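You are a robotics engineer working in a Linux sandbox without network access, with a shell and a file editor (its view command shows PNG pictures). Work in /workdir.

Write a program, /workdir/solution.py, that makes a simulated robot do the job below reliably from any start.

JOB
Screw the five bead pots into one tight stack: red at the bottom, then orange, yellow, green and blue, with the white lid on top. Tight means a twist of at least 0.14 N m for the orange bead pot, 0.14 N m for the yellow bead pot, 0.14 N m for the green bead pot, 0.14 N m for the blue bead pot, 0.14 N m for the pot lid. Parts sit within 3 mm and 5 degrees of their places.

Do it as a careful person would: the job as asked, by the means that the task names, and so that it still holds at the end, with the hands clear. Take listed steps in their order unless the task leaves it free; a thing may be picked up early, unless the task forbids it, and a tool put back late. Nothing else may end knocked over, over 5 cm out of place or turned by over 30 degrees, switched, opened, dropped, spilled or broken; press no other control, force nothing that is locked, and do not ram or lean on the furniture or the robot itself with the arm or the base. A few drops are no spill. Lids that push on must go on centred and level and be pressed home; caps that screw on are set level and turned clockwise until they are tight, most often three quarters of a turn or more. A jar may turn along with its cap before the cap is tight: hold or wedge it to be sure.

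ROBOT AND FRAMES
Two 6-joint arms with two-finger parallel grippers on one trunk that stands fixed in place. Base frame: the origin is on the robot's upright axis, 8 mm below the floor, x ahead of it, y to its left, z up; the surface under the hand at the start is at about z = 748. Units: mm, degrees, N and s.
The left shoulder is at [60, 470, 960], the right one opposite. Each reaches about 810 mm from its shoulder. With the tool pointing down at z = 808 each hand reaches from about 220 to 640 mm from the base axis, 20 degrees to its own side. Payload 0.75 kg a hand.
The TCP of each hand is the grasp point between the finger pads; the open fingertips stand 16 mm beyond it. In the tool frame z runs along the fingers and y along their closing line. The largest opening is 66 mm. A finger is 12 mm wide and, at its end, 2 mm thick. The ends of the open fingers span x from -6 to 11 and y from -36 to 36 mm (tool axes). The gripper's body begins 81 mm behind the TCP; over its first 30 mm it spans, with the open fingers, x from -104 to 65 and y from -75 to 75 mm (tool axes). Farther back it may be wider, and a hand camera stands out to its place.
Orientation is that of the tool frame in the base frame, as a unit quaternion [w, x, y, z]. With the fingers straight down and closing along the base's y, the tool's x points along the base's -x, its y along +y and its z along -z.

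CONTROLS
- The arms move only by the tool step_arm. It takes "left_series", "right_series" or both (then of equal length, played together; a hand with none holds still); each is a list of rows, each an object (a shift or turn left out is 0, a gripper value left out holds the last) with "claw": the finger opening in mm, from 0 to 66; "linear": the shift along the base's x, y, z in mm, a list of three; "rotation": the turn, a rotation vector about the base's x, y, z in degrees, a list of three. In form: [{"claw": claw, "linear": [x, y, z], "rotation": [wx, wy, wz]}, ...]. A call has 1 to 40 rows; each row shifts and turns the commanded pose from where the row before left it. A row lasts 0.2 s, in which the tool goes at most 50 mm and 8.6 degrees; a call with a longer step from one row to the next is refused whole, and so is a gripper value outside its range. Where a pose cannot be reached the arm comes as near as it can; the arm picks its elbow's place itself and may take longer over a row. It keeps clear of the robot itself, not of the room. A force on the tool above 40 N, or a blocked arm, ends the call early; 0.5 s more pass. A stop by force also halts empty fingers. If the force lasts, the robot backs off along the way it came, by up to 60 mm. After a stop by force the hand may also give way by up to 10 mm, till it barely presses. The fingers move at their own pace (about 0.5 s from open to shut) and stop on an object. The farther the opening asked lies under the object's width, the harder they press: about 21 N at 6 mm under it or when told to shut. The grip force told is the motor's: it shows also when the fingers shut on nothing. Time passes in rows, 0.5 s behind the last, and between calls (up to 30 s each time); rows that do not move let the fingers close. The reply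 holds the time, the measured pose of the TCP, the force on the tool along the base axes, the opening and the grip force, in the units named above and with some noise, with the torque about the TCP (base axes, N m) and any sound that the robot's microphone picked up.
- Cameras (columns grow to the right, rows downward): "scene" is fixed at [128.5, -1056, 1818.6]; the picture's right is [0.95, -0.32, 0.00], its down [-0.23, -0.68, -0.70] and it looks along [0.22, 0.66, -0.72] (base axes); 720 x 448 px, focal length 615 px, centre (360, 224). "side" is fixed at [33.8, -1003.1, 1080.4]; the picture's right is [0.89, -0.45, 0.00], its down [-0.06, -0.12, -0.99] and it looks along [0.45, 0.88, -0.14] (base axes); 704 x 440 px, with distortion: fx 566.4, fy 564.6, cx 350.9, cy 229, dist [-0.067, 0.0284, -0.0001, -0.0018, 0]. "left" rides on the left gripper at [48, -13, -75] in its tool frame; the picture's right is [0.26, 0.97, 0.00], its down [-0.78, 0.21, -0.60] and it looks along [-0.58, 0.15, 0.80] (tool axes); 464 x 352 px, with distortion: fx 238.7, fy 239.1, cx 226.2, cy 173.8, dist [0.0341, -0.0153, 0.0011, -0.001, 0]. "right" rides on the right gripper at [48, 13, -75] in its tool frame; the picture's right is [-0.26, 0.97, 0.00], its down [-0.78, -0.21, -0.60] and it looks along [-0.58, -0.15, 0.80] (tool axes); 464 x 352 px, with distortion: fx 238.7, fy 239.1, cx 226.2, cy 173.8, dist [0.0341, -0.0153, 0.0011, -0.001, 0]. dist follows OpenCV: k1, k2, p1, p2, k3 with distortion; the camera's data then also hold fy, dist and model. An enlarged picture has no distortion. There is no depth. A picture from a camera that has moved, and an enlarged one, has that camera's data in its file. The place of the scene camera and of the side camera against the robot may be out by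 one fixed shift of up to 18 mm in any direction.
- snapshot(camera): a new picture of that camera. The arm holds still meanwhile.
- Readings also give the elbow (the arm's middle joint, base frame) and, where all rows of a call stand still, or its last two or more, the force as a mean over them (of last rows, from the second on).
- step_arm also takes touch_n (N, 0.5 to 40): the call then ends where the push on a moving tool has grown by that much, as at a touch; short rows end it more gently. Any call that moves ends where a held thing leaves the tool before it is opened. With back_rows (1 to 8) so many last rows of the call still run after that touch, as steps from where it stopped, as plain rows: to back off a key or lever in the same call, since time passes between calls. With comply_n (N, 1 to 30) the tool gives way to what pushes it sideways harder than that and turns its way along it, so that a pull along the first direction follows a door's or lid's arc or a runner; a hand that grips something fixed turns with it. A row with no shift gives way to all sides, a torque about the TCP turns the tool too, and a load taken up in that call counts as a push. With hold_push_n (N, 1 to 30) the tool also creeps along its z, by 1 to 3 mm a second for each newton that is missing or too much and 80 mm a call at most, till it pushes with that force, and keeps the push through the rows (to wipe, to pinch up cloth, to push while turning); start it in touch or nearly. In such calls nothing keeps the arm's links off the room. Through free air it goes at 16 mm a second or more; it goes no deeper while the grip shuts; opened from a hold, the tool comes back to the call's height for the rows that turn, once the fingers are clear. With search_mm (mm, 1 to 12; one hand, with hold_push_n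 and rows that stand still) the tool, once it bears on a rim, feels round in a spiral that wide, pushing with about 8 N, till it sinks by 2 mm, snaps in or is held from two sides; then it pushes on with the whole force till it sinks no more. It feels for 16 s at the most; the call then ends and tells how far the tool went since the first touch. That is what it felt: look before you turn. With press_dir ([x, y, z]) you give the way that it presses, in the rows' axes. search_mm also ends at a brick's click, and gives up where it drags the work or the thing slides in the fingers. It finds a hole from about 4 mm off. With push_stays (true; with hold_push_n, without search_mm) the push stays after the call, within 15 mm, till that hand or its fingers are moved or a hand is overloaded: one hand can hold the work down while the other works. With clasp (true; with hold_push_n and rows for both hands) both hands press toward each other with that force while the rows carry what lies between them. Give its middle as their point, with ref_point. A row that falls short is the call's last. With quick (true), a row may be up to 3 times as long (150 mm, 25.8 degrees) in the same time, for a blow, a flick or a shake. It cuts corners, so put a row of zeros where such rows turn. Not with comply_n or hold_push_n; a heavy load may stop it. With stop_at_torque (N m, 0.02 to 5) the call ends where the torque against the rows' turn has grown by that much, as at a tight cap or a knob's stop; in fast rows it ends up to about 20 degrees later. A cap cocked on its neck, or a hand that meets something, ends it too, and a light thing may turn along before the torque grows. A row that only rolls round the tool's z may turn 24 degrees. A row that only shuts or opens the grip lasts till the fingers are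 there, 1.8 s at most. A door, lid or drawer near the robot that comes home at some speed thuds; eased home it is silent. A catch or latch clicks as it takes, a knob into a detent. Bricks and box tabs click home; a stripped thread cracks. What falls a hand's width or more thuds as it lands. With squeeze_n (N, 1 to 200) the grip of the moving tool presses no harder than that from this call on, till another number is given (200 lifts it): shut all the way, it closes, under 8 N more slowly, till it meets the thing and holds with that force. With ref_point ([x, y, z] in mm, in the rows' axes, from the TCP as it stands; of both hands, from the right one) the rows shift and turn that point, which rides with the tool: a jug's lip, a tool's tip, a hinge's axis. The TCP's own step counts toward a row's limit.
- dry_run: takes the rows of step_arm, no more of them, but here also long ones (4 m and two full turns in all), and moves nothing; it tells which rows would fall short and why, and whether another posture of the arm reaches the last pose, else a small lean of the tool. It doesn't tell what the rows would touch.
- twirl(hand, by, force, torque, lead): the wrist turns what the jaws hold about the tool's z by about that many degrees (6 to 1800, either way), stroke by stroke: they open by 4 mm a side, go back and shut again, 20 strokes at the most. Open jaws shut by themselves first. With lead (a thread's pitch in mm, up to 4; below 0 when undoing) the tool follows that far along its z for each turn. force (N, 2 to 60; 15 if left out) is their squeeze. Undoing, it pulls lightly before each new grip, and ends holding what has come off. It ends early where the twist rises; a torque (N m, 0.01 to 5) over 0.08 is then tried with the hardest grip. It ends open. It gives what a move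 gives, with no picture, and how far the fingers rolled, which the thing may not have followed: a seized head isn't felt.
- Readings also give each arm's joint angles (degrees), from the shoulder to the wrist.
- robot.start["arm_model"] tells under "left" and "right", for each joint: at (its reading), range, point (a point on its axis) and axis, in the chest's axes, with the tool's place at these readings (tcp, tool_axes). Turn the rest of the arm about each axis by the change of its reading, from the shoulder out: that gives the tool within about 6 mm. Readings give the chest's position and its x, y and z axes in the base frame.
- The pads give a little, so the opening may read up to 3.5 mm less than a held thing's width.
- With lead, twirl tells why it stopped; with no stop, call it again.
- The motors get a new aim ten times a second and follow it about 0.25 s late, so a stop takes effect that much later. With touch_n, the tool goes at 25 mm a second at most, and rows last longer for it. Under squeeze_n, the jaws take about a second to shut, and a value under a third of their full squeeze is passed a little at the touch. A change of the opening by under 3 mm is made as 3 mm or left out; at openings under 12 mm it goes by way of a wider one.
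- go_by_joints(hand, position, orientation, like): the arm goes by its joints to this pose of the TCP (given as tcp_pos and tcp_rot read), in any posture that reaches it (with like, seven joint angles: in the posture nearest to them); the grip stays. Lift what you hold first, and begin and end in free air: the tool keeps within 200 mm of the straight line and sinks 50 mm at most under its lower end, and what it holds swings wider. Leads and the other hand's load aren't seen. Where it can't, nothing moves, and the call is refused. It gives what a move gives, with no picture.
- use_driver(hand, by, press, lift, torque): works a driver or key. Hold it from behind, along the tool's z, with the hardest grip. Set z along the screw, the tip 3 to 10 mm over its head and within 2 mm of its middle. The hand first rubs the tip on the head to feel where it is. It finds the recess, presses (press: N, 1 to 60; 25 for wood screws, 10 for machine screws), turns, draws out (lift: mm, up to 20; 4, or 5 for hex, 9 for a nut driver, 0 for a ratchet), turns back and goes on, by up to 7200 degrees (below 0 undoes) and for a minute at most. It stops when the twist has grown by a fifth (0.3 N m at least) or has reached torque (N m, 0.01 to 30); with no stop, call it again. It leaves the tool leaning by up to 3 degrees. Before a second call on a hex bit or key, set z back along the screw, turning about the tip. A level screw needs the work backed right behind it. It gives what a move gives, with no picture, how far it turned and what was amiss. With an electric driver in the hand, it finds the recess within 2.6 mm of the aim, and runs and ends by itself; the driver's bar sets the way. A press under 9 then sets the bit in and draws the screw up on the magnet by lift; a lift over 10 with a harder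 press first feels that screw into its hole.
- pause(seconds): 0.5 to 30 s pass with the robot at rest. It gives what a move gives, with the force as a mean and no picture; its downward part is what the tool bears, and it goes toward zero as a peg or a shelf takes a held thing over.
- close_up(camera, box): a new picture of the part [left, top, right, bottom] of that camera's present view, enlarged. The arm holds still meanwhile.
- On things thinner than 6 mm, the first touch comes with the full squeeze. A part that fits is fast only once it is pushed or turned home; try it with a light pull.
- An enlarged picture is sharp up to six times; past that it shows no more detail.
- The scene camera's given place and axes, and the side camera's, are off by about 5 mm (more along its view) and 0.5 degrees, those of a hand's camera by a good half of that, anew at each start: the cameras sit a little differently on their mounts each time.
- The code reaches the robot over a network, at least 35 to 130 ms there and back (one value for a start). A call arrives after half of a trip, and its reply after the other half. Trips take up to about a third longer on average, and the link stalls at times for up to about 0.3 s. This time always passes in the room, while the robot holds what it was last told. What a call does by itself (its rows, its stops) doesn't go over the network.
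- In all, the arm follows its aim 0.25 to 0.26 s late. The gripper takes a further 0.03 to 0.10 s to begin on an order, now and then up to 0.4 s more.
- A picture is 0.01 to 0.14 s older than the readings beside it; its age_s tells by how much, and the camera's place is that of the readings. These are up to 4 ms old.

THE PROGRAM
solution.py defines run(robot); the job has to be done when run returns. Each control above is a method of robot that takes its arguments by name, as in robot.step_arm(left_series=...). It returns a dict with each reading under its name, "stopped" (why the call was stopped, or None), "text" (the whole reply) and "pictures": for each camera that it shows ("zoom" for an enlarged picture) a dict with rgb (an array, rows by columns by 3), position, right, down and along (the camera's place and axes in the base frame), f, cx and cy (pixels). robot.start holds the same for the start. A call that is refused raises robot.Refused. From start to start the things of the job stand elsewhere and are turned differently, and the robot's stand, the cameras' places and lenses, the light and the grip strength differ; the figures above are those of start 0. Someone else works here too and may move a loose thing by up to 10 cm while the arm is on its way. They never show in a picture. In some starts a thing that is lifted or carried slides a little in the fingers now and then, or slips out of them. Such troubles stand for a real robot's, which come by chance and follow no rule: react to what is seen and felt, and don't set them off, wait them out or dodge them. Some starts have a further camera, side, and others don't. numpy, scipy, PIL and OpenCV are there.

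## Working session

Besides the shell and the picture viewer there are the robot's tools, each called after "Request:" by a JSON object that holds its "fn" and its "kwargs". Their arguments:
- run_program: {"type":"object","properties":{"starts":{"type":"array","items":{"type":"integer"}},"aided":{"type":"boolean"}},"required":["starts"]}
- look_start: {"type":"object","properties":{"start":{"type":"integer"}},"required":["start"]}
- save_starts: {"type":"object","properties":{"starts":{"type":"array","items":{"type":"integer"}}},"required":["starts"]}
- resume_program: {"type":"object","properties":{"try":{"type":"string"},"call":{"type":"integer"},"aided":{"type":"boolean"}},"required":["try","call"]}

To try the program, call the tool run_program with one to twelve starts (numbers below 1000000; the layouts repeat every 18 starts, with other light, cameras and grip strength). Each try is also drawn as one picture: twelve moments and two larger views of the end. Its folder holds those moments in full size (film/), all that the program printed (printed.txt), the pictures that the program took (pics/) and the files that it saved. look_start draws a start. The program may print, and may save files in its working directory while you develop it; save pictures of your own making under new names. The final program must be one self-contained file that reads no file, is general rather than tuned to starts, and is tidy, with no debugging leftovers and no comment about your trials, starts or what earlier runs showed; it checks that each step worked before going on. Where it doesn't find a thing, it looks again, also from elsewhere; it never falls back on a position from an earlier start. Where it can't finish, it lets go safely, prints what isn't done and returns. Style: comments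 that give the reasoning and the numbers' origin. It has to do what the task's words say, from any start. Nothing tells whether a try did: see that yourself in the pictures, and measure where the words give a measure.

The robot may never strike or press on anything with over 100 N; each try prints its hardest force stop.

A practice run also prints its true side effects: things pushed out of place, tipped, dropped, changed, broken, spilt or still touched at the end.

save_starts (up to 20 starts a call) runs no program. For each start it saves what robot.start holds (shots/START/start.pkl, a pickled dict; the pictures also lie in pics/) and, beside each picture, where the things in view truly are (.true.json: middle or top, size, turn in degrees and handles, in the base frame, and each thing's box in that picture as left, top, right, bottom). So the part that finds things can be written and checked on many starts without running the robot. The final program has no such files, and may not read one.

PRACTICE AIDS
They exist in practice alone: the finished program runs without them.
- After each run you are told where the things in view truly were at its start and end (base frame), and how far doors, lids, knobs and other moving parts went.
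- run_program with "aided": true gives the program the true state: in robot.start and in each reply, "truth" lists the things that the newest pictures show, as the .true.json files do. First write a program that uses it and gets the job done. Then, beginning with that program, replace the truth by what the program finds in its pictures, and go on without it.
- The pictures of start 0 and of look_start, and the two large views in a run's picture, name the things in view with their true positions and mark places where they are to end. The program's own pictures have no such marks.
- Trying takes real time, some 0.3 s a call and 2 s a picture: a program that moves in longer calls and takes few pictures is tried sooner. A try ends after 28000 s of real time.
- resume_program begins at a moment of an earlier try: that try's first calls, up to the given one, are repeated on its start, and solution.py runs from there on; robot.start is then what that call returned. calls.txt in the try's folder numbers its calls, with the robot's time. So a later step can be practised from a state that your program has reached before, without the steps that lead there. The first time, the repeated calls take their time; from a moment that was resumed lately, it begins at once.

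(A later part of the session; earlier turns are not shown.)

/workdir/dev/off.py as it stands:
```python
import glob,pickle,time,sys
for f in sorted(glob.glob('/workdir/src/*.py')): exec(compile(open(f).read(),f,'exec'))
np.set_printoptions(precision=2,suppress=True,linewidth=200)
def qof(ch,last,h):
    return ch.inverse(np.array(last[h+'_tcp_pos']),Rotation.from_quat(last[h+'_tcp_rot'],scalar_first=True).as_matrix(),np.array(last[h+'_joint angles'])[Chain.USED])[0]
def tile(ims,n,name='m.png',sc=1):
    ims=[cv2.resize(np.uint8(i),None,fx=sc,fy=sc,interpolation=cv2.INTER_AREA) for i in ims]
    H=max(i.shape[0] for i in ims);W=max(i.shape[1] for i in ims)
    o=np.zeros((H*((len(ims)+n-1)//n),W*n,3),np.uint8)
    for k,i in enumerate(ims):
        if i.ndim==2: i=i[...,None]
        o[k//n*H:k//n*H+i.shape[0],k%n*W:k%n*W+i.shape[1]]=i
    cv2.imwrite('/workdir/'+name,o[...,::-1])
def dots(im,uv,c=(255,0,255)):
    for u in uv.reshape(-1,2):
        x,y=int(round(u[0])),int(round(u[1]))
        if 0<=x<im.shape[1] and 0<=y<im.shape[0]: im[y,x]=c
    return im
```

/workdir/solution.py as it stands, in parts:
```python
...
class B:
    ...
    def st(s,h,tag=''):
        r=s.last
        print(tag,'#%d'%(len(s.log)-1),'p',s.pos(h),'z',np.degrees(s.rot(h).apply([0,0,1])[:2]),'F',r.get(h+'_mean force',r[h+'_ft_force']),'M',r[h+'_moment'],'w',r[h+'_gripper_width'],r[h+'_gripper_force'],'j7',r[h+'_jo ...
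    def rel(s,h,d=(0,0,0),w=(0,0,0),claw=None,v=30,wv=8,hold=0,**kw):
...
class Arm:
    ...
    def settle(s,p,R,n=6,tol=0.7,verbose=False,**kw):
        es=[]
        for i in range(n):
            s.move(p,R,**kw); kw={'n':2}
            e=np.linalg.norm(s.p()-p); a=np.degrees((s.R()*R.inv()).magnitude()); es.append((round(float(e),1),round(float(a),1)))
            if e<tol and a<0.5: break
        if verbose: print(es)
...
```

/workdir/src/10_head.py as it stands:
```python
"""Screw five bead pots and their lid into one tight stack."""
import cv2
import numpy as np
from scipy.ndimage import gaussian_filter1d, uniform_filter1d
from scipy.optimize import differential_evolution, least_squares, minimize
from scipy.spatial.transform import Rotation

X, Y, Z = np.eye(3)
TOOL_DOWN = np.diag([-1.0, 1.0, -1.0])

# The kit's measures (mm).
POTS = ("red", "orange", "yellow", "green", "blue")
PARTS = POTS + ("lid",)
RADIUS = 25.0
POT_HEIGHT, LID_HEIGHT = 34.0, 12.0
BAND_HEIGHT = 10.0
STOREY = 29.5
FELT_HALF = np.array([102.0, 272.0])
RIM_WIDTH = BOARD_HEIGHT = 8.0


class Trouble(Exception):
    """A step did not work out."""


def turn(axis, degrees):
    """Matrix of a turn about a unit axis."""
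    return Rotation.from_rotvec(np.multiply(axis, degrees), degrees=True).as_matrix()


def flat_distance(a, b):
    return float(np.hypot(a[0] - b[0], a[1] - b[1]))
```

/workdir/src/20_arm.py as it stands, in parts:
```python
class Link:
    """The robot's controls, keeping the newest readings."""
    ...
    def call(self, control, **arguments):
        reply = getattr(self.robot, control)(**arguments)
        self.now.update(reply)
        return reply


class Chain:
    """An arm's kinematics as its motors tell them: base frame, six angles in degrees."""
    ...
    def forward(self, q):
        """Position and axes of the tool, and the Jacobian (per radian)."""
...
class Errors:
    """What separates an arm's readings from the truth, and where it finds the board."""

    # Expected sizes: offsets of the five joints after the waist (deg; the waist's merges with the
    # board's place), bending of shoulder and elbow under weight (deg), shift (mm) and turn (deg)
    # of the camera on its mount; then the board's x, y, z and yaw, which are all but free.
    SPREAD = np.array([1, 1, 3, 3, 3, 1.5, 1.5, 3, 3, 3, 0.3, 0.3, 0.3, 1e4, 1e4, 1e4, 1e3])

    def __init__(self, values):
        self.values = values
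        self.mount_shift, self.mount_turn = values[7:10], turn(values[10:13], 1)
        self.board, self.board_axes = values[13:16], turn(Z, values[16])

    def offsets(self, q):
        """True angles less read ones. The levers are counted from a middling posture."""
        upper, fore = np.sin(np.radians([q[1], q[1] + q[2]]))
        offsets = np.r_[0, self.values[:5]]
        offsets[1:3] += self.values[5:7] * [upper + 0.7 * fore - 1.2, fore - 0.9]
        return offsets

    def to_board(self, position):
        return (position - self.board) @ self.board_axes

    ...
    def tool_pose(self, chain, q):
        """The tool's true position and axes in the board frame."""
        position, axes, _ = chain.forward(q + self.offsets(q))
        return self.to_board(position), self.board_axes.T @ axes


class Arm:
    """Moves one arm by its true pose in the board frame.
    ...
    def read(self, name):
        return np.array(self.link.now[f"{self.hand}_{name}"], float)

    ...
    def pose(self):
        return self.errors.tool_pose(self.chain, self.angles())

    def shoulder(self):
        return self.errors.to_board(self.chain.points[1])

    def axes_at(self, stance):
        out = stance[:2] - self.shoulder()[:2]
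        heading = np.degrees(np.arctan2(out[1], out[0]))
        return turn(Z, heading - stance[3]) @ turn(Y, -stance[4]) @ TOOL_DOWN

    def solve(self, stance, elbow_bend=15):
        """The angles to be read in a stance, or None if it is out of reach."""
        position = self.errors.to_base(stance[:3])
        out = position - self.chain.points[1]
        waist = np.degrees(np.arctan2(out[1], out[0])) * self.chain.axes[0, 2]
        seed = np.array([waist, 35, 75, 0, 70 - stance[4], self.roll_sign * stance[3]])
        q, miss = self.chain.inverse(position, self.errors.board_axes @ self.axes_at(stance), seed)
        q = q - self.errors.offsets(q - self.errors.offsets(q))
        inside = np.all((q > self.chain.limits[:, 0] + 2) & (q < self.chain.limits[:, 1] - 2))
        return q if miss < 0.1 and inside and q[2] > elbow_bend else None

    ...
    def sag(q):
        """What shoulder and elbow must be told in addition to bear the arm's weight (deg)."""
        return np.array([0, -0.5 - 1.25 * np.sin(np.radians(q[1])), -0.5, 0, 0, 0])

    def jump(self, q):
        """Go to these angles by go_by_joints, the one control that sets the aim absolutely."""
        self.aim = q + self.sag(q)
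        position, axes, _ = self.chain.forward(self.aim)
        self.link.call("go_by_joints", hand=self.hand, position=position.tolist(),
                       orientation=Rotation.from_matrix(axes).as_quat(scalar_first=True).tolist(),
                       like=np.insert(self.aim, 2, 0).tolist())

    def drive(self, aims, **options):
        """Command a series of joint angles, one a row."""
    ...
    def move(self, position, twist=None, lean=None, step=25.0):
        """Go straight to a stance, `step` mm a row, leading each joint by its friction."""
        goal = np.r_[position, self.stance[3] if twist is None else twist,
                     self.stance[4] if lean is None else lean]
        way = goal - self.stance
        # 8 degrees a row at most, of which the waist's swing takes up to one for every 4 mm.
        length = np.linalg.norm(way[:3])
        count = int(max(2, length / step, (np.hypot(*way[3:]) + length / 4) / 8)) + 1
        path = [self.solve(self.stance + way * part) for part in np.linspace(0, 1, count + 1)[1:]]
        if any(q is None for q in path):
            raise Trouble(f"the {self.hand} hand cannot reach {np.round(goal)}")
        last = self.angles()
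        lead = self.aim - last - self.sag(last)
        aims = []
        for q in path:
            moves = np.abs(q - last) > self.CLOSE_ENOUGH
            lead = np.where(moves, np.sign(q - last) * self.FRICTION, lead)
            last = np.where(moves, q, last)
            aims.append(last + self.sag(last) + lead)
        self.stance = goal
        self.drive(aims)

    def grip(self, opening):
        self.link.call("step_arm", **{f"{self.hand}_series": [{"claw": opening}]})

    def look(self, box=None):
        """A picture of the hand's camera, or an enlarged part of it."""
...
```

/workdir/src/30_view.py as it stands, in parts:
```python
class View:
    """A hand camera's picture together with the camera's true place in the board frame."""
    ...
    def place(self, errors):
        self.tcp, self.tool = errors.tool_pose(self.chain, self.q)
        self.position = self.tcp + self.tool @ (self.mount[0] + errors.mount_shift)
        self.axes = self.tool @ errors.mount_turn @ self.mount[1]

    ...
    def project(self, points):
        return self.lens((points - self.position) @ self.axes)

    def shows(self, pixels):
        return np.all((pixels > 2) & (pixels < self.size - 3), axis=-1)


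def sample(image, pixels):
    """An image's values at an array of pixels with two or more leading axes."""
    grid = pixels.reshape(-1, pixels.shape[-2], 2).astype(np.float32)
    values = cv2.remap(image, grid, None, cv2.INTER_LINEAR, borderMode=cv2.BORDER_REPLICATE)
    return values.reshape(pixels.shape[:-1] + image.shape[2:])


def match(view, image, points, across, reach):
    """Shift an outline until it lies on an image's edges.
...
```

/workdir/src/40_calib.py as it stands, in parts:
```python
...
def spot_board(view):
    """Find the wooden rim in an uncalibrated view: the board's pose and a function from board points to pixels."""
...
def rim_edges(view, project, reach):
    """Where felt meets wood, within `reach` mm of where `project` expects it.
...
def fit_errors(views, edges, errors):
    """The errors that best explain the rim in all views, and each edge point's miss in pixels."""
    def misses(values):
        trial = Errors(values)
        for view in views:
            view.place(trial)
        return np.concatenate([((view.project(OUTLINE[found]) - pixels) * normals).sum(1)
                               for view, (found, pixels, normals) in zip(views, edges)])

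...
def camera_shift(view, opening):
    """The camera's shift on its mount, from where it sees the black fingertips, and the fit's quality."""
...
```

```bash
cd /workdir && cat > src/50_parts.py <<'E'

# Hue of each pot in the plane of `chroma` (deg).
HUE = {"red": -10, "orange": 18, "yellow": 52, "green": 152, "blue": -131}


def chroma(rgb):
    """Colour as a point in a plane where brightness drops out and a colour cast is a mere shift."""
    return np.log(rgb + 8) @ np.float32([[1, 0], [-0.5, 0.866], [-0.5, -0.866]])


def likeness(view, part):
    """An image that is high on a part: its colour, or brightness for the white lid."""
    if part == "lid":
        return np.log(view.rgb.min(2) + 8)
    return chroma(view.rgb) @ np.float32(turn(Z, HUE[part])[:2, 0])


def spokes(toward, half_angle, count):
    """Level unit vectors fanned out to both sides of a direction."""
    angles = np.arctan2(toward[1], toward[0]) + np.radians(np.linspace(-half_angle, half_angle, count))
    return np.stack([np.cos(angles), np.sin(angles), np.zeros(count)], 1)


def band_outline(eye):
    """Lower and upper edge of a pot's colour band, seen from `eye`; all counted from its foot."""
    out = spokes(eye, 0.9 * np.degrees(np.arccos(RADIUS / max(np.hypot(*eye[:2]), 30))), 24)
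    return (np.concatenate([RADIUS * out, RADIUS * out + BAND_HEIGHT * Z]),
            np.concatenate([-out + Z, out - Z]) * 0.6)


def bead_outline(eye, R=18, H=24):
    """Far edge of the beads' top layer."""
    out = spokes(-eye, 105, 48)
    middles = R * out + H * Z
    off = np.cross(np.cross(Z, out), eye - middles)
    off /= np.linalg.norm(off, axis=1, keepdims=True)
    return middles + 2.4 * off, -1.8 * off


def lid_outline(eye, R=RADIUS):
    out = spokes(-eye, 177, 60)
    return R * out + LID_HEIGHT * Z, -0.8 * out

E
cat > dev/b3.py <<'E'
exec(open('/workdir/dev/off.py').read())
CAL=pickle.load(open('/workdir/dev/cal.pkl','rb'))
LAY={'red':(0,0),'orange':(40,-200),'yellow':(-30,120),'green':(-30,-120),'blue':(40,200),'lid':(60,-75)}
ims=[]
for s in (0,1,5,9,10,16):
    L=pickle.load(open(f'/workdir/runs/012_start{s}/log.pkl','rb'))
    for h in ('left','right'):
        ch=Chain(L[0][2],h);E=Errors(CAL[s,h])
        Zs=[View(r['pictures']['zoom'],ch,qof(ch,l,h),E) for n,kw,r,l in L if n=='close_up' and kw['camera']==h]
        o=[]
        for v,n in zip(Zs,('red','yellow','blue') if h=='left' else ('green','lid','orange')):
            if (s,n) in ((5,'red'),(9,'green')): continue
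            P=np.r_[LAY[n],0.];im=likeness(v,n);eye=v.position-P;re=6*np.array([X,Y])
            if n=='lid':
                best=[]
                for R in np.arange(23,26,.25):
                    p,a=lid_outline(eye,R);sh,c=match(v,im,P+p,a,re);best.append((c.mean(),R,sh))
                b=max(best);p,a=lid_outline(eye,b[1]);o.append('lid %.2f R%.2f %s'%(b[0],b[1],b[2][:2]));ims.append(dots(v.rgb.copy(),v.project(P+p+b[2])));continue
            p,a=band_outline(eye);sh,c=match(v,im,P+p,a,re/2)
            best=[];g=cv2.GaussianBlur(im,(0,0),.8)
            for R in np.arange(16,20,.2):
                for H in np.arange(18,30,.5):
                    p2,a2=bead_outline(eye-sh,R,H);k=np.array([.3,.6,1])[:,None,None]
                    best.append((np.arcsinh((sample(g,v.project(P+sh+p2+k*a2))-sample(g,v.project(P+sh+p2-k*a2)))/.15).mean(),R,H))
            b=max(best);p2,a2=bead_outline(eye-sh,*b[1:])
            o.append('%s %s c%.2f %.2f R%.1f H%.1f'%(n[:3],sh[:2].round(1),np.median(c[:24]),np.median(c[24:]),*b[1:]))
            ims.append(dots(dots(v.rgb.copy(),v.project(P+p+sh)),v.project(P+sh+p2)))
        print(s,h[0],' | '.join(o))
tile([i[:300,60:400] for i in ims[6:14]],4)
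E
python3 dev/b3.py
```

```text
0 l red [-0.8 -1.2] c0.05 0.50 R19.2 H25.0 | yel [-0.2 -1.5] c0.50 0.31 R19.4 H25.5 | blu [-0.4 -1.1] c0.41 0.37 R19.2 H24.5
0 r gre [-0.5  0.8] c0.33 0.31 R19.4 H25.0 | lid 0.57 R24.50 [-1.3   0.44] | ora [-0.6  0.7] c0.50 0.29 R19.2 H25.5
1 l red [-0.3 -0.1] c0.57 0.70 R19.2 H25.0 | yel [ 0.2 -0.2] c0.51 0.58 R19.2 H25.5 | blu [ 0.1 -0.1] c0.49 0.46 R19.6 H24.0
1 r gre [-0.3  0.7] c0.32 0.34 R19.0 H26.0 | lid 0.53 R24.50 [-1.52  0.44] | ora [-0.7  0.8] c0.43 0.40 R19.4 H25.0
5 l yel [ 0.3 -0.1] c0.61 0.60 R19.4 H25.0 | blu [ 1.6 -0.9] c0.52 0.50 R19.4 H25.0
5 r gre [-0.4 -0.8] c0.38 0.38 R19.4 H24.5 | lid 0.59 R24.75 [-0.44 -0.96] | ora [-0.4 -0.6] c0.58 0.62 R19.2 H26.0
9 l red [-0.1  1.2] c0.55 0.63 R19.0 H25.0 | yel [0.  0.6] c0.46 0.51 R19.2 H25.0 | blu [-0.1  0.6] c0.49 0.47 R19.4 H24.5
9 r lid 0.56 R24.75 [-0.96  0.7 ] | ora [-0.7  1. ] c0.45 0.49 R19.2 H25.5
10 l red [-0.3 -0.3] c0.45 0.69 R19.0 H25.5 | yel [-0.4 -0.4] c0.52 0.53 R19.2 H25.5 | blu [-0.4 -0.3] c0.59 0.57 R19.4 H24.5
10 r gre [0.1 0.6] c0.34 0.40 R19.2 H25.5 | lid 0.68 R24.50 [-0.41  0.19] | ora [1.  0.5] c0.36 0.19 R19.4 H25.0
16 l red [0.8 0.2] c0.67 0.74 R19.0 H24.5 | yel [-0.2  0.7] c0.58 0.59 R19.2 H25.0 | blu [-0.3  0.1] c0.48 0.48 R19.4 H24.0
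16 r gre [-0.2  0.1] c0.37 0.40 R19.2 H25.0 | lid 0.59 R24.75 [-0.59 -0.52] | ora [-1.  -0.1] c0.57 0.58 R19.2 H25.0
```

View /workdir/m.png

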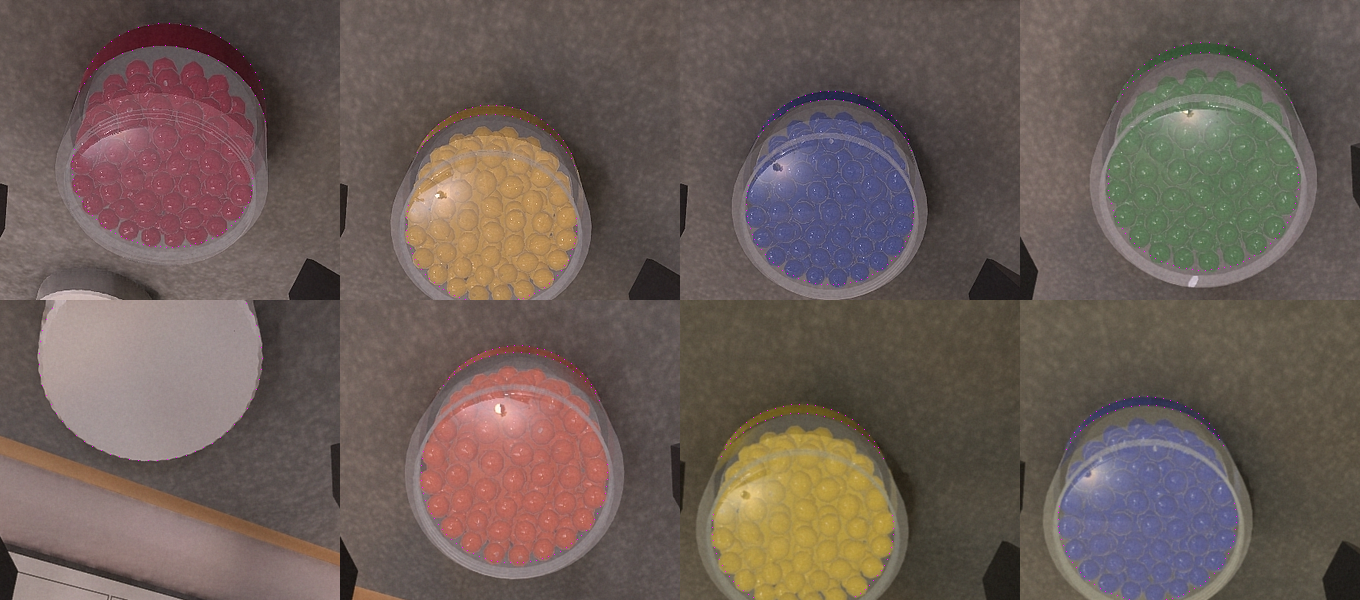

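```bash
cd /workdir && python3 - <<'E'
s=open('src/20_arm.py').read()
a=s.index('    # Expected sizes'); b=s.index('    def offsets')
s=s[:a]+'''    # Expected sizes: offsets of the five joints after the waist (deg; the waist's merges with the
    # board's place), bending of shoulder and elbow under weight (deg), shift of the hand (mm), turn
    # of the camera on its mount (deg); then the board's x, y, z and yaw, which are all but free.
    SPREAD = np.array([1, 1, 3, 3, 3, 1.5, 1.5, 0.4, 0.4, 0.4, 0.3, 0.3, 0.3, 1e6, 1e6, 1e6, 1e6])

    def __init__(self, values, mount_shift=(0, 0, 0)):
        self.values = values
        self.mount_shift, self.mount_turn = np.array(mount_shift), turn(values[10:13], 1)
        self.board, self.board_axes = values[13:16], turn(Z, values[16])

'''+s[b:]
s=s.replace("return self.to_board(position), self.board_axes.T @ axes","return self.to_board(position + axes @ self.values[7:10]), self.board_axes.T @ axes")
s=s.replace('''            lead = np.where(moves, np.sign(q - last) * self.FRICTION, lead)
''','''            sign = np.sign(q - last)
            lead = np.where(moves, sign * np.clip(sign * lead, 0.8 * self.FRICTION, 2 * self.FRICTION), lead)
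''')
s=s.replace('''    def grip(self, opening):''','''    def settle(self, position, within=0.7, **stance):
        """Move, then correct what friction has left over."""
        for _ in range(7):
            self.move(position, **stance)
            if np.linalg.norm((self.pose()[0] - position) * [1, 1, 0.6]) < within:
                break

    def press_lead(self, q, force):
        """By how much the aims must lead the joints to press straight down, with no sideways push."""
        return np.degrees(-force * self.chain.forward(q)[2][2] / 1000 / self.STIFFNESS)

    def press(self, force):
        """Bear down where the hand is now; a force of 0 relaxes the arm."""
        q = self.angles()
        self.drive(list(np.linspace(self.aim, q + self.sag(q) + self.press_lead(q, force), 6)[1:]))
        self.stance[:3] = self.pose()[0]

    def roll(self, degrees):
        """Turn the last joint alone, clockwise seen from above, 15 degrees a row."""
        goal = self.aim + np.r_[np.zeros(5), self.roll_sign * degrees]
        self.stance[3] += degrees
        self.drive(list(np.linspace(self.aim, goal, int(abs(degrees) / 15) + 2)[1:]))

    def grip(self, opening):''')
open('src/20_arm.py','w').write(s)
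s=open('src/40_calib.py').read()
s=s.replace("Errors(values)","Errors(values, errors.mount_shift)")
s+='''
# Stances for calibration, for the left hand (the right one mirrors them): x, y, z, the direction in
# which the camera looks, lean. Much roll and some lean tell the wrist's offsets apart.
SURVEY = [(-35, 300, 220, -90, 0), (-55, 220, 230, -30, 0), (-85, 130, 180, 40, 0), (-85, 100, 180, -170, 0),
          (-95, 40, 180, -45, 20), (-175, 0, 190, -50, 0), (-175, 0, 130, 50, 0), (-185, 200, 250, 0, 0)]
PARK = np.array([280, 400, 980])  # base frame: high up before the shoulder, out of the other arm's way


def face(arm, position, direction, lean=0):
    """Go to a place with the camera looking in a given direction (deg from the board's x)."""
    out = position[:2] - arm.shoulder()[:2]
    twist = (np.degrees(np.arctan2(out[1], out[0])) - direction + 180) % 360 - 180
    arm.move(position, np.clip(twist, -160, 160), lean, step=35)


def calibrate(arm):
    """Learn the arm's errors and the board's place, starting from its parking place."""
    mirror = np.array([1, arm.side, 1])
    arm.grip(49)
    view = arm.look([116, 40, 348, 216])
    shift, quality = camera_shift(view, arm.read("gripper_width"))
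    arm.grip(66)
    if quality < 0.7:
        raise Trouble(f"the {arm.hand} camera does not show the fingers")
    # Until the board is found, the arm's frame is the base frame.
    face(arm, np.array([480, 310, 980]) * mirror, -90 * arm.side)
    views = [arm.look()]
    board, project = spot_board(views[0])
    edges = [rim_edges(views[0], project, 8)]
    arm.errors, _ = fit_errors(views, edges, Errors(np.r_[np.zeros(13), board], shift))
    arm.stance[:3] = arm.pose()[0]
    for *position, direction, lean in SURVEY[1:]:
        face(arm, position * mirror, direction * arm.side, lean)
        views.append(arm.look())
        edges.append(rim_edges(views[-1], views[-1].project, 20))
        arm.errors, _ = fit_errors(views, edges, arm.errors)
    edges = [rim_edges(view, view.project, 4) for view in views]
    arm.errors, misses = fit_errors(views, edges, arm.errors)
    note("cal", arm.hand, len(misses), np.median(misses), np.mean(misses > 1), arm.errors.values, shift)
    if len(misses) < 200 or np.mean(misses > 1) > 0.2:
        raise Trouble(f"the {arm.hand} camera's views of the board do not agree")
    return views

'''
open('src/40_calib.py','w').write(s)
s=open('src/50_parts.py').read()
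s=s.replace("eye, R=18, H=24","eye").replace("R * out + H * Z","19.25 * out + 25 * Z").replace("eye, R=RADIUS","eye").replace("return R * out + LID","return 24.6 * out + LID")
s+='''
def locate(view, part, foot, reach, rise=0, covered=False):
    """Where an upright part's foot is, within `reach` mm of a guess (and `rise` mm in height).

    Of a pot that is covered by the held part, only the band shows. Gives None if it is not there.
    """
    eye = view.position - foot
    pieces = [lid_outline] if part == "lid" else [band_outline] if covered else [band_outline, bead_outline]
    points, across = (np.concatenate(v) for v in zip(*[piece(eye) for piece in pieces]))
    span = [reach * X, reach * Y]
    if rise:
        span.append(eye * rise / eye[2])  # along the line of sight, where only the size changes
    shift, contrast = match(view, likeness(view, part), foot + points, across, np.array(span))
    seen = view.shows(view.project(foot + shift + points))
    quality = np.mean(seen & (contrast > 0.08))
    note("loc", part, foot + shift, quality, view=view, pts=foot + shift + points)
    return foot + shift if quality > 0.6 else None


def ground(places):
    """Height of the board or the table under places."""
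    on_board = np.all(np.abs(places[..., :2]) < FELT_HALF + RIM_WIDTH, axis=-1)
    return np.where(on_board, 0, -BOARD_HEIGHT)


def blobs(view, part):
    """Round patches that may be this part, best first: (foot, hue against their surroundings)."""
    # From the robot's platform to just behind the board, short of the leaflet and its pictures.
    feet = np.stack(np.meshgrid(np.arange(-280, 140, 4.0), np.arange(-400, 400, 4.0), 0), -1).reshape(-1, 3)
    feet[:, 2] = ground(feet)
    tops = feet + Z * (LID_HEIGHT if part == "lid" else 25)
    seen = view.shows(view.project(tops))
    feet, tops = feet[seen], tops[seen, None]
    if not len(feet):
        return []
    round_ = spokes(X, 165, 12)
    disc = view.project(tops + np.concatenate([8 * round_[::2], (20 if part == "lid" else 17) * round_]))
    ring = view.project(tops + 33 * round_)
    image = cv2.GaussianBlur(likeness(view, part), (0, 0), 1)
    score = np.percentile(sample(image, disc), 15, axis=1) - np.percentile(sample(image, ring), 70, axis=1)
    colours = cv2.GaussianBlur(chroma(view.rgb), (0, 0), 1)
    found = []
    while score.max() > 0.1 and len(found) < 6:
        best = score.argmax()
        near = np.linalg.norm(feet - feet[best], axis=1) < 40
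        a, b = np.median(sample(colours, disc[[best]])[0], 0) - np.median(sample(colours, ring[[best]])[0], 0)
        found.append((feet[near & (score > 0.7 * score[best])].mean(0), np.degrees(np.arctan2(b, a))))
        score[near] = 0
    return found

'''
open('src/50_parts.py','w').write(s)
E
cat > src/60_job.py <<'E'

class Job:
    def __init__(self, robot):
        self.link = Link(robot)
        self.arms = [Arm(self.link, "left"), Arm(self.link, "right")]
        self.feet = {}  # where each part was last seen
        self.hues = {}
        self.stack = []

    def park(self, arm):
        self.travel(arm, arm.errors.to_board(PARK * [1, arm.side, 1]), 0, 0)

    def top(self):
        return self.feet[self.stack[-1]][2] + POT_HEIGHT if self.stack else 0

    def travel(self, arm, position, twist, lean):
        safe = max(POT_HEIGHT, self.top()) + 40
        here = arm.stance[:3].copy()
        if here[2] < safe - 5:
            up = np.r_[here[:2], safe]
            inward = np.r_[(arm.shoulder() - up)[:2], 0] / 100
            while arm.solve(np.r_[up, arm.stance[3:]]) is None:
                up += inward
            arm.move(up)
        over = np.r_[position[:2], max(safe, position[2])]
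        inward = np.r_[(arm.shoulder() - over)[:2], 0] / 100
        while arm.solve(np.r_[over, twist, lean]) is None:
            over += inward
        arm.move(over, twist, lean, step=35)
        if position[2] < safe:
            arm.move(position)

    def zoom(self, arm, *feet):
        view = arm.frame
        view.q = arm.angles()
        view.place(arm.errors)
        ring = 32 * spokes(X, 165, 12)
        pixels = view.project(np.concatenate([foot + ring + z * Z for foot in feet for z in (0, 28)]))
        low, high = np.maximum(pixels.min(0), 0), np.minimum(pixels.max(0), view.size)
        size = view.size // 8 * np.clip(np.ceil(8 * np.max((high - low) / view.size)), 3, 8)
        corner = np.clip((low + high - size) // 2, 0, view.size - size)
        return arm.look([int(v) for v in (*corner, *(corner + size))])

    def first_look(self, view):
        warm = sorted(blobs(view, "orange")[:3], key=lambda blob: blob[1])
        for part, blob in zip(PARTS, warm + [blobs(view, p)[0] for p in PARTS[3:]]):
            self.feet[part], self.hues[part] = blob
        note("parts", self.feet, self.hues)

    def find(self, arm, part):
        for attempt in range(2):
            if attempt:
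                face(arm, np.array([-35, 300 * arm.side, 220]), -90 * arm.side)
            for foot, hue in blobs(arm.look(), part):
                if part == "lid" or min(POTS, key=lambda p: abs(self.hues[p] - hue)) == part:
                    self.feet[part] = np.r_[foot[:2], ground(foot)]
                    return
        raise Trouble(f"the {part} part is not to be seen")

    def grip_point(self, arm, part, foot, twist, lean):
        axes = arm.axes_at(np.r_[foot, twist, lean])
        if part == "lid":
            return foot + Z * (5 + lean / 12) - axes @ [2, 0, 16]
        return foot + Z * 17 - axes @ [1, 0, 8]

    def plan(self, part, foot):
        for lean in (0, 10, 15, 20, 25, 30, 35, 40, 45):
            for arm in sorted(self.arms, key=lambda a: flat_distance(a.shoulder(), foot)):
                point = self.grip_point(arm, part, foot, 0, lean)
                if arm.solve(np.r_[point + 10 * Z, 0, lean], 22) is not None:
                    return arm, 0, lean
        raise Trouble("out of reach")

    def pick(self, part):
        for attempt in range(4):
            foot = self.feet[part]
            arm, twist, lean = self.plan(part, foot)
            note("pick", part, arm.hand, twist, lean)
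            for other in self.arms:
                if other is not arm:
                    self.park(other)
            back = -arm.axes_at(np.r_[foot, twist, lean])[:, 2]
            self.travel(arm, self.grip_point(arm, part, foot, twist, lean) + 45 * back - 15 * arm.axes_at(np.r_[foot, 180, 0])[:, 0], twist, lean)
            foot = locate(self.zoom(arm, foot), part, foot, 12)
            if foot is None:
                self.find(arm, part)
                continue
            self.feet[part] = foot
            point = self.grip_point(arm, part, foot, twist, lean)
            arm.settle(point + 30 * back, 2)
            arm.move(point + 4 * back, step=8)
            arm.settle(point, step=2)
            arm.grip(0)
            note("gripped", arm.pose()[0] - point, arm.read("gripper_width"), arm.read("gripper_force"), truth=[part])
            arm.move(point + 10 * Z, step=5)
            held = self.held(arm, part, (foot - point) @ arm.pose()[1])
            return arm, held
        raise Trouble("no pick")

    def held(self, arm, part, held, view=None):
        if not 45 < arm.read("gripper_width") < 53:
            raise Trouble("lost")
        tcp, tool = arm.pose()
        foot = locate(view or self.zoom(arm, tcp + tool @ held), part, tcp + tool @ held, 5, rise=7)
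        if foot is None:
            raise Trouble("held part not seen")
        note("held", (foot - tcp) @ tool)
        return (foot - tcp) @ tool

    def set_down(self, arm, part, held, foot):
        twist, lean = arm.stance[3:]
        point = foot - arm.axes_at(np.r_[foot, twist, lean]) @ held
        self.travel(arm, point + 15 * Z, twist, lean)
        arm.move(point + 4 * Z, step=4)
        arm.move(point - 1.5 * Z, step=1.5)
        arm.grip(66)
        arm.move(point - 45 * arm.pose()[1][:, 2], step=10)
        self.feet[part] = locate(self.zoom(arm, foot), part, foot, 12)
        note("set", truth=[part])

    def torque(self, arm, n=1):
        out = [arm.read("moment")[2]]
        for i in range(n - 1):
            self.link.call("pause", seconds=0.5)
            out.append(arm.read("moment")[2])
        return np.mean(out)

    def start_thread(self, arm, part, held):
        below = self.stack[-1]
        seat = self.feet[below]
        tool = arm.axes_at(np.r_[seat, -160, 0])
        self.travel(arm, seat + (POT_HEIGHT + 10) * Z - tool @ held + 3 * tool[:, 0], -160, 0)
        for attempt in range(6):
            view = self.zoom(arm, seat, arm.pose()[0] + tool @ held)
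            held = self.held(arm, part, held, view)
            seat = locate(view, below, seat, 6, covered=True)
            point = seat + POT_HEIGHT * Z - tool @ held
            arm.settle(point + 3.5 * Z, step=3)
            for gap in (2, 0.5, -1, -2.5):
                arm.move(point + gap * Z)
                note("down", arm.pose()[0] - point, truth=[part, below])
            arm.press(8)
            view = self.zoom(arm, seat, arm.pose()[0] + tool @ held)
            held = self.held(arm, part, held, view)
            seat = locate(view, below, seat, 6, covered=True)
            foot = view.tcp + view.tool @ held
            note("SEAT", part, foot - seat, truth=[part, below])
            self.feet[below], self.feet[part] = seat, foot
            if flat_distance(foot, seat) < 1.2:
                return held
            arm.press(0)
            arm.move(point + 8 * Z, step=2)
        raise Trouble("no thread")

    def screw(self, arm, part, held):
        below = self.stack[-1]
        for stroke in range(4):
            arm.press(12 if stroke == 0 else 30)
            tight = 0
            while arm.stance[3] < 130 and tight < 2:
                arm.roll(80 if stroke == 0 else 30)
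                t = self.torque(arm, 3)
                note("roll", arm.stance[3], t, arm.pose()[0], arm.read("ft_force"), truth=[part, "red"])
                tight += t > 0.22
            self.held(arm, part, held)
            arm.press(0)
            arm.grip(66)
            arm.move(arm.stance[:3] + 40 * Z, step=8)
            arm.roll(-160 - arm.stance[3])
            foot = self.feet[part]
            self.feet[part] = foot = locate(self.zoom(arm, foot), part, foot, 10, rise=6)
            note("STROKE", part, foot, tight, truth=[part, below, "red"])
            if tight:
                self.feet[part][2] = self.feet[below][2] + STOREY
                return
            point = self.grip_point(arm, part, foot, -160, 0)
            arm.move(point + 4 * Z, step=8)
            arm.settle(point, step=2)
            arm.grip(0)
            held = self.held(arm, part, (foot - point) @ arm.pose()[1])
        raise Trouble("not tight")

    def work(self):
        for arm in reversed(self.arms):
            arm.stance = np.r_[PARK * [1, arm.side, 1], 0.0, 0.0]
            arm.jump(arm.solve(arm.stance))
        for arm in self.arms:
            views = calibrate(arm)
            self.first_look(views[0])
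            arm.frame = views[-1]
            self.park(arm)
        arm, held = self.pick("red")
        site = arm.errors.to_board(np.array([340, 0, 0]))
        self.set_down(arm, "red", held, np.r_[site[:2], -BOARD_HEIGHT])
        self.stack = ["red"]
        for part in PARTS[1:]:
            arm, held = self.pick(part)
            if arm.stance[4]:
                self.set_down(arm, part, held, np.array([-45, 190 * arm.side, 0.0]))
                arm, held = self.pick(part)
            held = self.start_thread(arm, part, held)
            self.screw(arm, part, held)
            self.stack.append(part)
        self.park(arm)


def run(robot):
    Job(robot).work()
E
cat > dev/harness.py <<'E'

# ---- dev harness
import pickle, traceback
np.set_printoptions(precision=1,suppress=True,linewidth=250)
_S={'log':[],'truth':{},'locs':[]}
class _R:
    def __init__(s,r): s._r=r; s.start=r.start; s.Refused=r.Refused; s._n('start',{},r.start)
    def _n(s,n,kw,r):
        for t in r.get('truth') or []: _S['truth'][t['name']]=t
        _S['log'].append((n,kw,{k:v for k,v in r.items() if k!='pictures'}))
        x=[l for l in r.get('text','').split('\n') if not l.startswith(('left','right','chest','t:'))]
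        if n in('step_arm','pause','go_by_joints') and (r.get('stopped') or [l for l in x if 'sound' in l or 'hear' in l]): print('#%d !!'%(len(_S['log'])-1),r.get('stopped'),x)
    def __getattr__(s,n):
        def f(**kw):
            r=getattr(s._r,n)(**kw); s._n(n,kw,r); return r
        return f
def note(*a,truth=(),view=None,pts=None):
    o=[('%.2f'%v if isinstance(v,(float,np.floating)) else str(v)) for v in a]
    for n in truth:
        for k,t in _S['truth'].items():
            if n in k and 'pot' in k: o.append('| %s %s y%d t%s'%(n[:3],' '.join('%d'%v for v in t['centre']),t['yaw'],t['tilt']))
    print('#%d'%(len(_S['log'])-1),*o)
    if view is not None:
        _S['locs'].append((len(_S['log'])-1,a,{k:(np.uint8(v) if k=='rgb' else v) for k,v in view.__dict__.items() if k!='chain'},pts))
_run=run
def run(robot):
    try: _run(_R(robot))
    except Exception: print(traceback.format_exc()[-600:])
    finally:
        pickle.dump(_S['log'],open('log.pkl','wb')); pickle.dump(_S['locs'],open('locs.pkl','wb'))
E
cat > build.sh <<'E'
cat src/*.py dev/harness.py > solution.py; python3 -m py_compile solution.py
E
sh build.sh; df -h /workdir | tail -1
```

```text
/dev/vda        252G  1.8G   80G   3% /
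```

Request:
{"fn": "run_program", "kwargs": {"starts": [1], "aided": true}}

```text
start 1: the program ran to its end; ended at 270 s after 180 calls; force stops 0; side effects: none; picture: runs/013_start1/film.png
truly, at the start (base frame, mm): red bead pot middle [509.0, 25.0, 767.0], turned -88.0 degrees; orange bead pot middle [557.0, -173.0, 767.0], turned -88.0 degrees; yellow bead pot middle [475.0, 144.0, 767.0], turned -88.0 degrees; green bead pot middle [484.0, -96.0, 767.0], turned -88.0 degrees; blue bead pot middle [542.0, 226.0, 767.0], turned -88.0 degrees; pot lid middle [572.0, -48.0, 756.0], turned -88.0 degrees; bead pot board middle [509.0, 25.0, 746.0], turned -88.0 degrees
truly, at the end (base frame, mm): red bead pot middle [509.0, 25.0, 767.0], turned -88.0 degrees; orange bead pot middle [335.0, 11.0, 759.0], turned -104.0 degrees; yellow bead pot middle [335.0, 11.0, 787.0], turned -174.0 degrees; green bead pot middle [484.0, -96.0, 767.0], turned -88.0 degrees; blue bead pot middle [542.0, 226.0, 767.0], turned -88.0 degrees; pot lid middle [572.0, -48.0, 756.0], turned -88.0 degrees; bead pot board middle [509.0, 25.0, 746.0], turned -88.0 degrees; pot stack leaflet middle [770.0, 89.0, 875.0], turned -91.0 degrees
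] | ora 338 7 759 y-65 t0 | red 509 25 767 y-88 t0
#105 roll 80.00 0.05 [-172.3  -11.4   48. ] [ 0.8 -0.9  3.6] | ora 338 8 759 y-65 t0 | red 509 25 767 y-88 t0
#108 roll 160.00 0.05 [-172.6  -10.2   47.1] [-0.7 -0.3  5. ] | ora 337 8 759 y-66 t0 | red 509 25 767 y-88 t0
#109 loc orange [-171.8  -11.    23.7] 1.00
#109 held [ 1.2 -0.1 23.5]
#114 loc orange [-172.2  -11.2   23.4] 0.99
#114 STROKE orange [-172.2  -11.2   23.4] 0 | ora 337 8 759 y-66 t0 | red 509 25 767 y-88 t0 | red 509 25 767 y-88 t0
#121 loc orange [-171.9  -11.6   23.8] 1.00
#121 held [ 1.1 -0.3 25.3]
#125 roll -130.00 0.07 [-172.5  -10.4   48.4] [ 0.3 -1.3 21.9] | ora 337 8 759 y-66 t0 | red 509 25 767 y-88 t0
#128 roll -100.00 0.08 [-172.3  -10.6   48. ] [ 2.6 -3.6 25.9] | ora 337 8 759 y-66 t0 | red 509 25 767 y-88 t0
#131 roll -70.00 0.07 [-172.3  -10.7   47.9] [ 2.1 -3.3 23.1] | ora 337 8 759 y-67 t0 | red 509 25 767 y-88 t0
#134 roll -40.00 0.07 [-172.4  -10.8   47.5] [ 2.4 -2.6 23.8] | ora 337 8 759 y-67 t0 | red 509 25 767 y-88 t0
#137 roll -10.00 0.11 [-172.4  -10.8   47.1] [ 1.9 -2.9 23.9] | ora 337 8 759 y-67 t0 | red 509 25 767 y-88 t0
#140 roll 20.00 0.06 [-172.6  -10.7   46.7] [ 2.8 -3.8 22.7] | ora 337 8 759 y-67 t0 | red 509 25 767 y-88 t0
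#143 roll 50.00 0.16 [-172.9  -10.6   46.4] [ 3.8 -4.1 21.2] | ora 337 9 759 y-67 t0 | red 509 25 767 y-88 t0
#146 roll 80.00 0.28 [-174.3   -9.4   44.7] [-0.1 -1.9 21.6] | ora 335 10 759 y-79 t0 | red 509 25 767 y-88 t0
#149 roll 110.00 0.27 [-175.3   -7.4   42.9] [ 1.  -1.1 22.5] | ora 334 12 759 y-104 t0 | red 509 25 767 y-88 t0
#150 loc orange [-174.6   -7.3   22. ] 0.97
#150 held [ 1.1  0.  20.9]
#155 loc orange [-174.1   -8.8   21.6] 0.98
#155 STROKE orange [-174.1   -8.8   21.6] 2 | ora 335 11 759 y-104 t0 | red 509 25 767 y-88 t0 | red 509 25 767 y-88 t0
#155 pick yellow left 0 0
#160 loc yellow [-34.8  89.5   0. ] 0.00
#163 pick yellow right 0 0
#167 loc yellow [-183.1  -19.6   -8. ] 0.28
#168 pick yellow left 0 0
#173 loc yellow [-169.9   30.5   -8. ] 0.12
#174 pick yellow right 0 0
#179 loc yellow [-157.3  -24.3   -8. ] 0.15
Traceback (most recent call last):
  File "solution.py", line 794, in run
    try: _run(_R(robot))
         ~~~~^^^^^^^^^^^
  File "solution.py", line 767, in run
    Job(robot).work()
    ~~~~~~~~~~~~~~~^^
  File "solution.py", line 756, in work
    arm, held = self.pick(part)
                ~~~~~~~~~^^^^^^
  File "solution.py", line 657, in pick
    raise Trouble("no pick")
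<run_path>.Trouble: no pick
```

```bash
cd /workdir && head -32 runs/013_start1/printed.txt | cut -c1-330
```

```text
#21 cal left 706 0.13 0.00 [  0.3  -0.1   1.4   0.5  -1.2  -0.    1.4  -0.5  -0.1   0.    0.    0.2   0.1 504.   20.7 748.3   1.7] [ 5.4 -0.9 -2.4]
#21 parts {'red': array([-2.5, 27.6,  0. ]), 'orange': array([  35.2, -158. ,    0. ]), 'yellow': array([-29.5, 132. ,   0. ]), 'green': array([-29.8, -85.5,   0. ]), 'blue': array([ 39.2, 204. ,   0. ]), 'lid': array([ 58., -76.,   0.])} {'red': np.float32(-15.255394), 'orange': np.float32(15.982626), 'yellow': np.float32(45.59
#41 cal right 697 0.18 0.02 [  0.7   0.1  -2.7   0.7  -2.5  -0.1   0.2  -0.2   0.1   0.1   0.2   0.2  -0.1 512.   16.6 745.2   1.4] [-4.2 -1.2  3. ]
#41 parts {'red': array([  36.2, -208. ,    0. ]), 'orange': array([-30. , 121.3,   0. ]), 'yellow': array([-31.6,  83.6,   0. ]), 'green': array([ -30.9, -130.5,    0. ]), 'blue': array([ 31.5, 156.5,   0. ]), 'lid': array([ 60., -76.,   0.])} {'red': np.float32(12.958217), 'orange': np.float32(46.022068), 'yellow': np.float32(
#42 pick red right 0 0
#46 loc red [  38.9 -200.4    0. ] 0.97
#54 gripped [-0.1  0.5 -0.9] 48.8 27.0 | red 509 25 767 y-88 t0
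#56 loc red [  38.  -199.9   11.5] 0.98
#56 held [ 1.2 -0.1 24.5]
#64 loc red [-171.4  -11.2   -8. ] 0.95
#64 set | red 509 25 767 y-88 t0
#64 pick orange left 0 0
#69 loc orange [-29.6 119.3   0. ] 1.00
#76 gripped [-0.1  0.8 -0.2] 48.8 27.6 | ora 339 8 759 y-59 t0
#78 loc orange [-29.3 119.3   8.8] 1.00
#78 held [ 0.1  0.2 23.3]
#82 loc orange [-170.8  -13.8   34.1] 1.00
#82 held [ 1.1 -0.3 23.8]
#82 loc red [-170.4  -12.    -8. ] 0.94
#90 down [ 0.3 -0.6  5.2] | ora 339 8 764 y-59 t1 | red 509 25 767 y-88 t0
#91 down [0.3 0.3 0. ] | ora 339 8 759 y-59 t0 | red 509 25 767 y-88 t0
#92 down [0.5 0.5 0. ] | ora 339 9 759 y-59 t0 | red 509 25 767 y-88 t0
#93 down [ 1.2 -0.4 -0.2] | ora 340 8 759 y-60 t0 | red 509 25 767 y-88 t0
#95 loc orange [-169.   -12.4   26.2] 1.00
#95 held [ 0.7 -0.5 23.4]
#95 loc red [-169.   -12.1   -8. ] 0.94
#95 SEAT orange [ 0.1 -0.3 34.2] | ora 340 7 759 y-60 t0 | red 509 25 767 y-88 t0
#99 roll -80.00 0.07 [-169.9  -11.6   49.2] [0.4 1.  8. ] | ora 340 7 759 y-60 t1 | red 509 25 767 y-88 t0
#102 roll 0.00 0.08 [-171.3  -12.1   48.3] [ 0.2 -3.  11.2] | ora 338 7 759 y-65 t0 | red 509 25 767 y-88 t0
#105 roll 80.00 0.05 [-172.3  -11.4   48. ] [ 0.8 -0.9  3.6] | ora 338 8 759 y-65 t0 | red 509 25 767 y-88 t0
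#108 roll 160.00 0.05 [-172.6  -10.2   47.1] [-0.7 -0.3  5. ] | ora 337 8 759 y-66 t0 | red 509 25 767 y-88 t0
#109 loc orange [-171.8  -11.    23.7] 1.00
```

```bash
cd /workdir && python3 - <<'E'
s=open('src/50_parts.py').read()
a=s.index('    tops = feet + Z'); b=s.index('    image = cv2.GaussianBlur(likeness')
s=s[:a]+'''    middles = feet + Z * (LID_HEIGHT if part == "lid" else 16)
    seen = view.shows(view.project(middles))
    feet, middles = feet[seen], middles[seen, None]
    if not len(feet):
        return []
    circle = spokes(X, 165, 12)[None]
    if part != "lid":
        # A pot is about as high as wide, so it looks round from any side: face the circle to the camera.
        sight = unit(middles - view.position)
        level = unit(np.cross(sight, view.axes[:, 1]))
        circle = circle[..., :1] * level + circle[..., 1:2] * np.cross(sight, level)
    disc = view.project(middles + np.concatenate([8 * circle[:, ::2], (20 if part == "lid" else 17) * circle], 1))
    ring = view.project(middles + 35 * circle)
'''+s[b:]
open('src/50_parts.py','w').write(s)
s=open('src/10_head.py').read()
s+='''
def unit(vectors):
    return vectors / np.linalg.norm(vectors, axis=-1, keepdims=True)

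'''
open('src/10_head.py','w').write(s)
s=open('src/50_parts.py').read()
s=s.replace("np.degrees(np.arctan2(b, a))))","float(np.degrees(np.arctan2(b, a))), float(score[best])))")
open('src/50_parts.py','w').write(s)
s=open('src/60_job.py').read()
s=s.replace("self.feet[part], self.hues[part] = blob","self.feet[part], self.hues[part], _ = blob").replace("for foot, hue in","for foot, hue, _ in")
a=s.index('            tight = 0'); b=s.index('            self.held(arm, part, held)\n            arm.press(0)')
s=s[:a]+'''            tight = 0
            t = 0
            while arm.stance[3] < 130 and not tight:
                arm.roll(160 if stroke == 0 else 15 if t < 0.11 else 5)
                t = self.torque(arm, 4)
                if t > 0.11 or stroke == 0:
                    note("roll", arm.stance[3], t, arm.pose()[0], arm.read("ft_force"), truth=[part, "red"])
                tight += t > 0.25
'''+s[b:]
open('src/60_job.py','w').write(s)
E
cat > dev/b4.py <<'E'
exec(open('/workdir/dev/off.py').read())
CAL=pickle.load(open('/workdir/dev/cal.pkl','rb'))
for s in (0,1,5,9,10,16):
    L=pickle.load(open(f'/workdir/runs/012_start{s}/log.pkl','rb'))
    for h in ('left','right'):
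        ch=Chain(L[0][2],h);val=CAL[s,h].copy();sh=val[7:10].copy();val[7:10]=0;E=Errors(val,sh)
        v=[View(r['pictures'][h],ch,qof(ch,l,h),E) for n,kw,r,l in L if n=='snapshot' and kw['camera']==h][2]
        print(s,h[0],' | '.join(p[0]+' '+' '.join('(%d,%d h%d %.2f)'%(*b[0][:2],*b[1:]) for b in blobs(v,p)) for p in ('orange','green','blue','lid')))
E
python3 dev/b4.py; sh build.sh
```

```text
0 l o (38,-191 h21 0.41) (-29,123 h50 0.30) (0,5 h-5 0.29) | g (-29,-114 h148 0.23) | b (40,200 h-129 0.38) | l (60,-77 h-148 0.53) (132,20 h-164 0.11)
0 r o (37,-201 h23 0.46) (-31,111 h51 0.43) (-1,-8 h0 0.35) | g (-30,-122 h155 0.24) | b (38,191 h-126 0.45) | l (60,-76 h-144 0.66) (134,-44 h-161 0.14)
1 l o (39,-189 h9 0.37) (-29,123 h44 0.26) (0,6 h-17 0.21) | g (-29,-112 h141 0.22) | b (41,199 h-131 0.40) | l (60,-75 h-134 0.49) (130,154 h-89 0.14) (128,-20 h-118 0.14) (44,195 h-131 0.12)
1 r o (38,-202 h12 0.42) (-30,112 h47 0.40) (-1,-7 h-17 0.29) | g (-30,-122 h149 0.23) | b (38,191 h-131 0.47) | l (60,-76 h-147 0.63) (128,-58 h-70 0.27)
5 l o (38,-191 h21 0.43) (-29,126 h52 0.31) (0,6 h-6 0.30) | g (-30,-113 h148 0.26) | b (34,202 h-130 0.39) | l (60,-76 h-153 0.63) (132,62 h-106 0.20) (42,190 h-128 0.12)
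5 r o (-31,111 h52 0.43) (36,-202 h20 0.38) (-2,-6 h-6 0.32) | g (-32,-121 h141 0.24) (37,189 h-130 0.10) | b (37,191 h-132 0.47) | l (59,-76 h-158 0.81) (130,16 h-146 0.21) (133,-150 h-140 0.17) (-26,-112 h144 0.14)
9 l o (38,-190 h14 0.36) (-29,126 h49 0.27) (-1,5 h-15 0.23) | g (-31,-113 h144 0.24) (40,199 h-132 0.10) | b (40,200 h-132 0.43) | l (60,-77 h-148 0.65) (45,195 h-131 0.26) (132,44 h-83 0.13)
9 r o (40,-198 h14 0.35) (-29,112 h48 0.33) (0,-6 h-14 0.25) | g (-30,-121 h147 0.22) | b (38,191 h-132 0.40) | l (58,-76 h-144 0.76) (-272,-20 h20 0.49) (134,-75 h9 0.15) (44,-194 h14 0.14)
10 l o (38,-189 h4 0.30) (-30,123 h48 0.28) (0,6 h-25 0.21) | g (-30,-114 h150 0.25) (40,200 h-133 0.11) | b (40,200 h-133 0.44) (123,85 h-135 0.10) | l (59,-75 h-144 0.62) (43,197 h-131 0.26) (130,-23 h-128 0.22) (134,134 h-158 0.14) (-132,-8 h-133 0.14)
10 r o (38,-203 h15 0.39) (-30,110 h49 0.31) (-2,-8 h-19 0.23) | g (-30,-123 h158 0.24) | b (37,191 h-131 0.44) | l (59,-76 h-146 0.69) (48,-194 h14 0.18) (130,-94 h52 0.17) (-132,-20 h-155 0.15)
16 l o (37,-190 h16 0.36) (-29,126 h48 0.28) (-1,8 h-9 0.27) | g (-30,-111 h141 0.23) | b (38,200 h-131 0.37) | l (60,-76 h-149 0.59) (44,194 h-131 0.27)
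16 r o (-31,111 h48 0.40) (39,-202 h12 0.39) (-2,-6 h-16 0.28) | g (-30,-122 h139 0.23) (37,191 h-133 0.12) | b (37,191 h-133 0.45) | l (59,-75 h-154 0.73) (124,-36 h32 0.16) (44,-194 h11 0.15)
```

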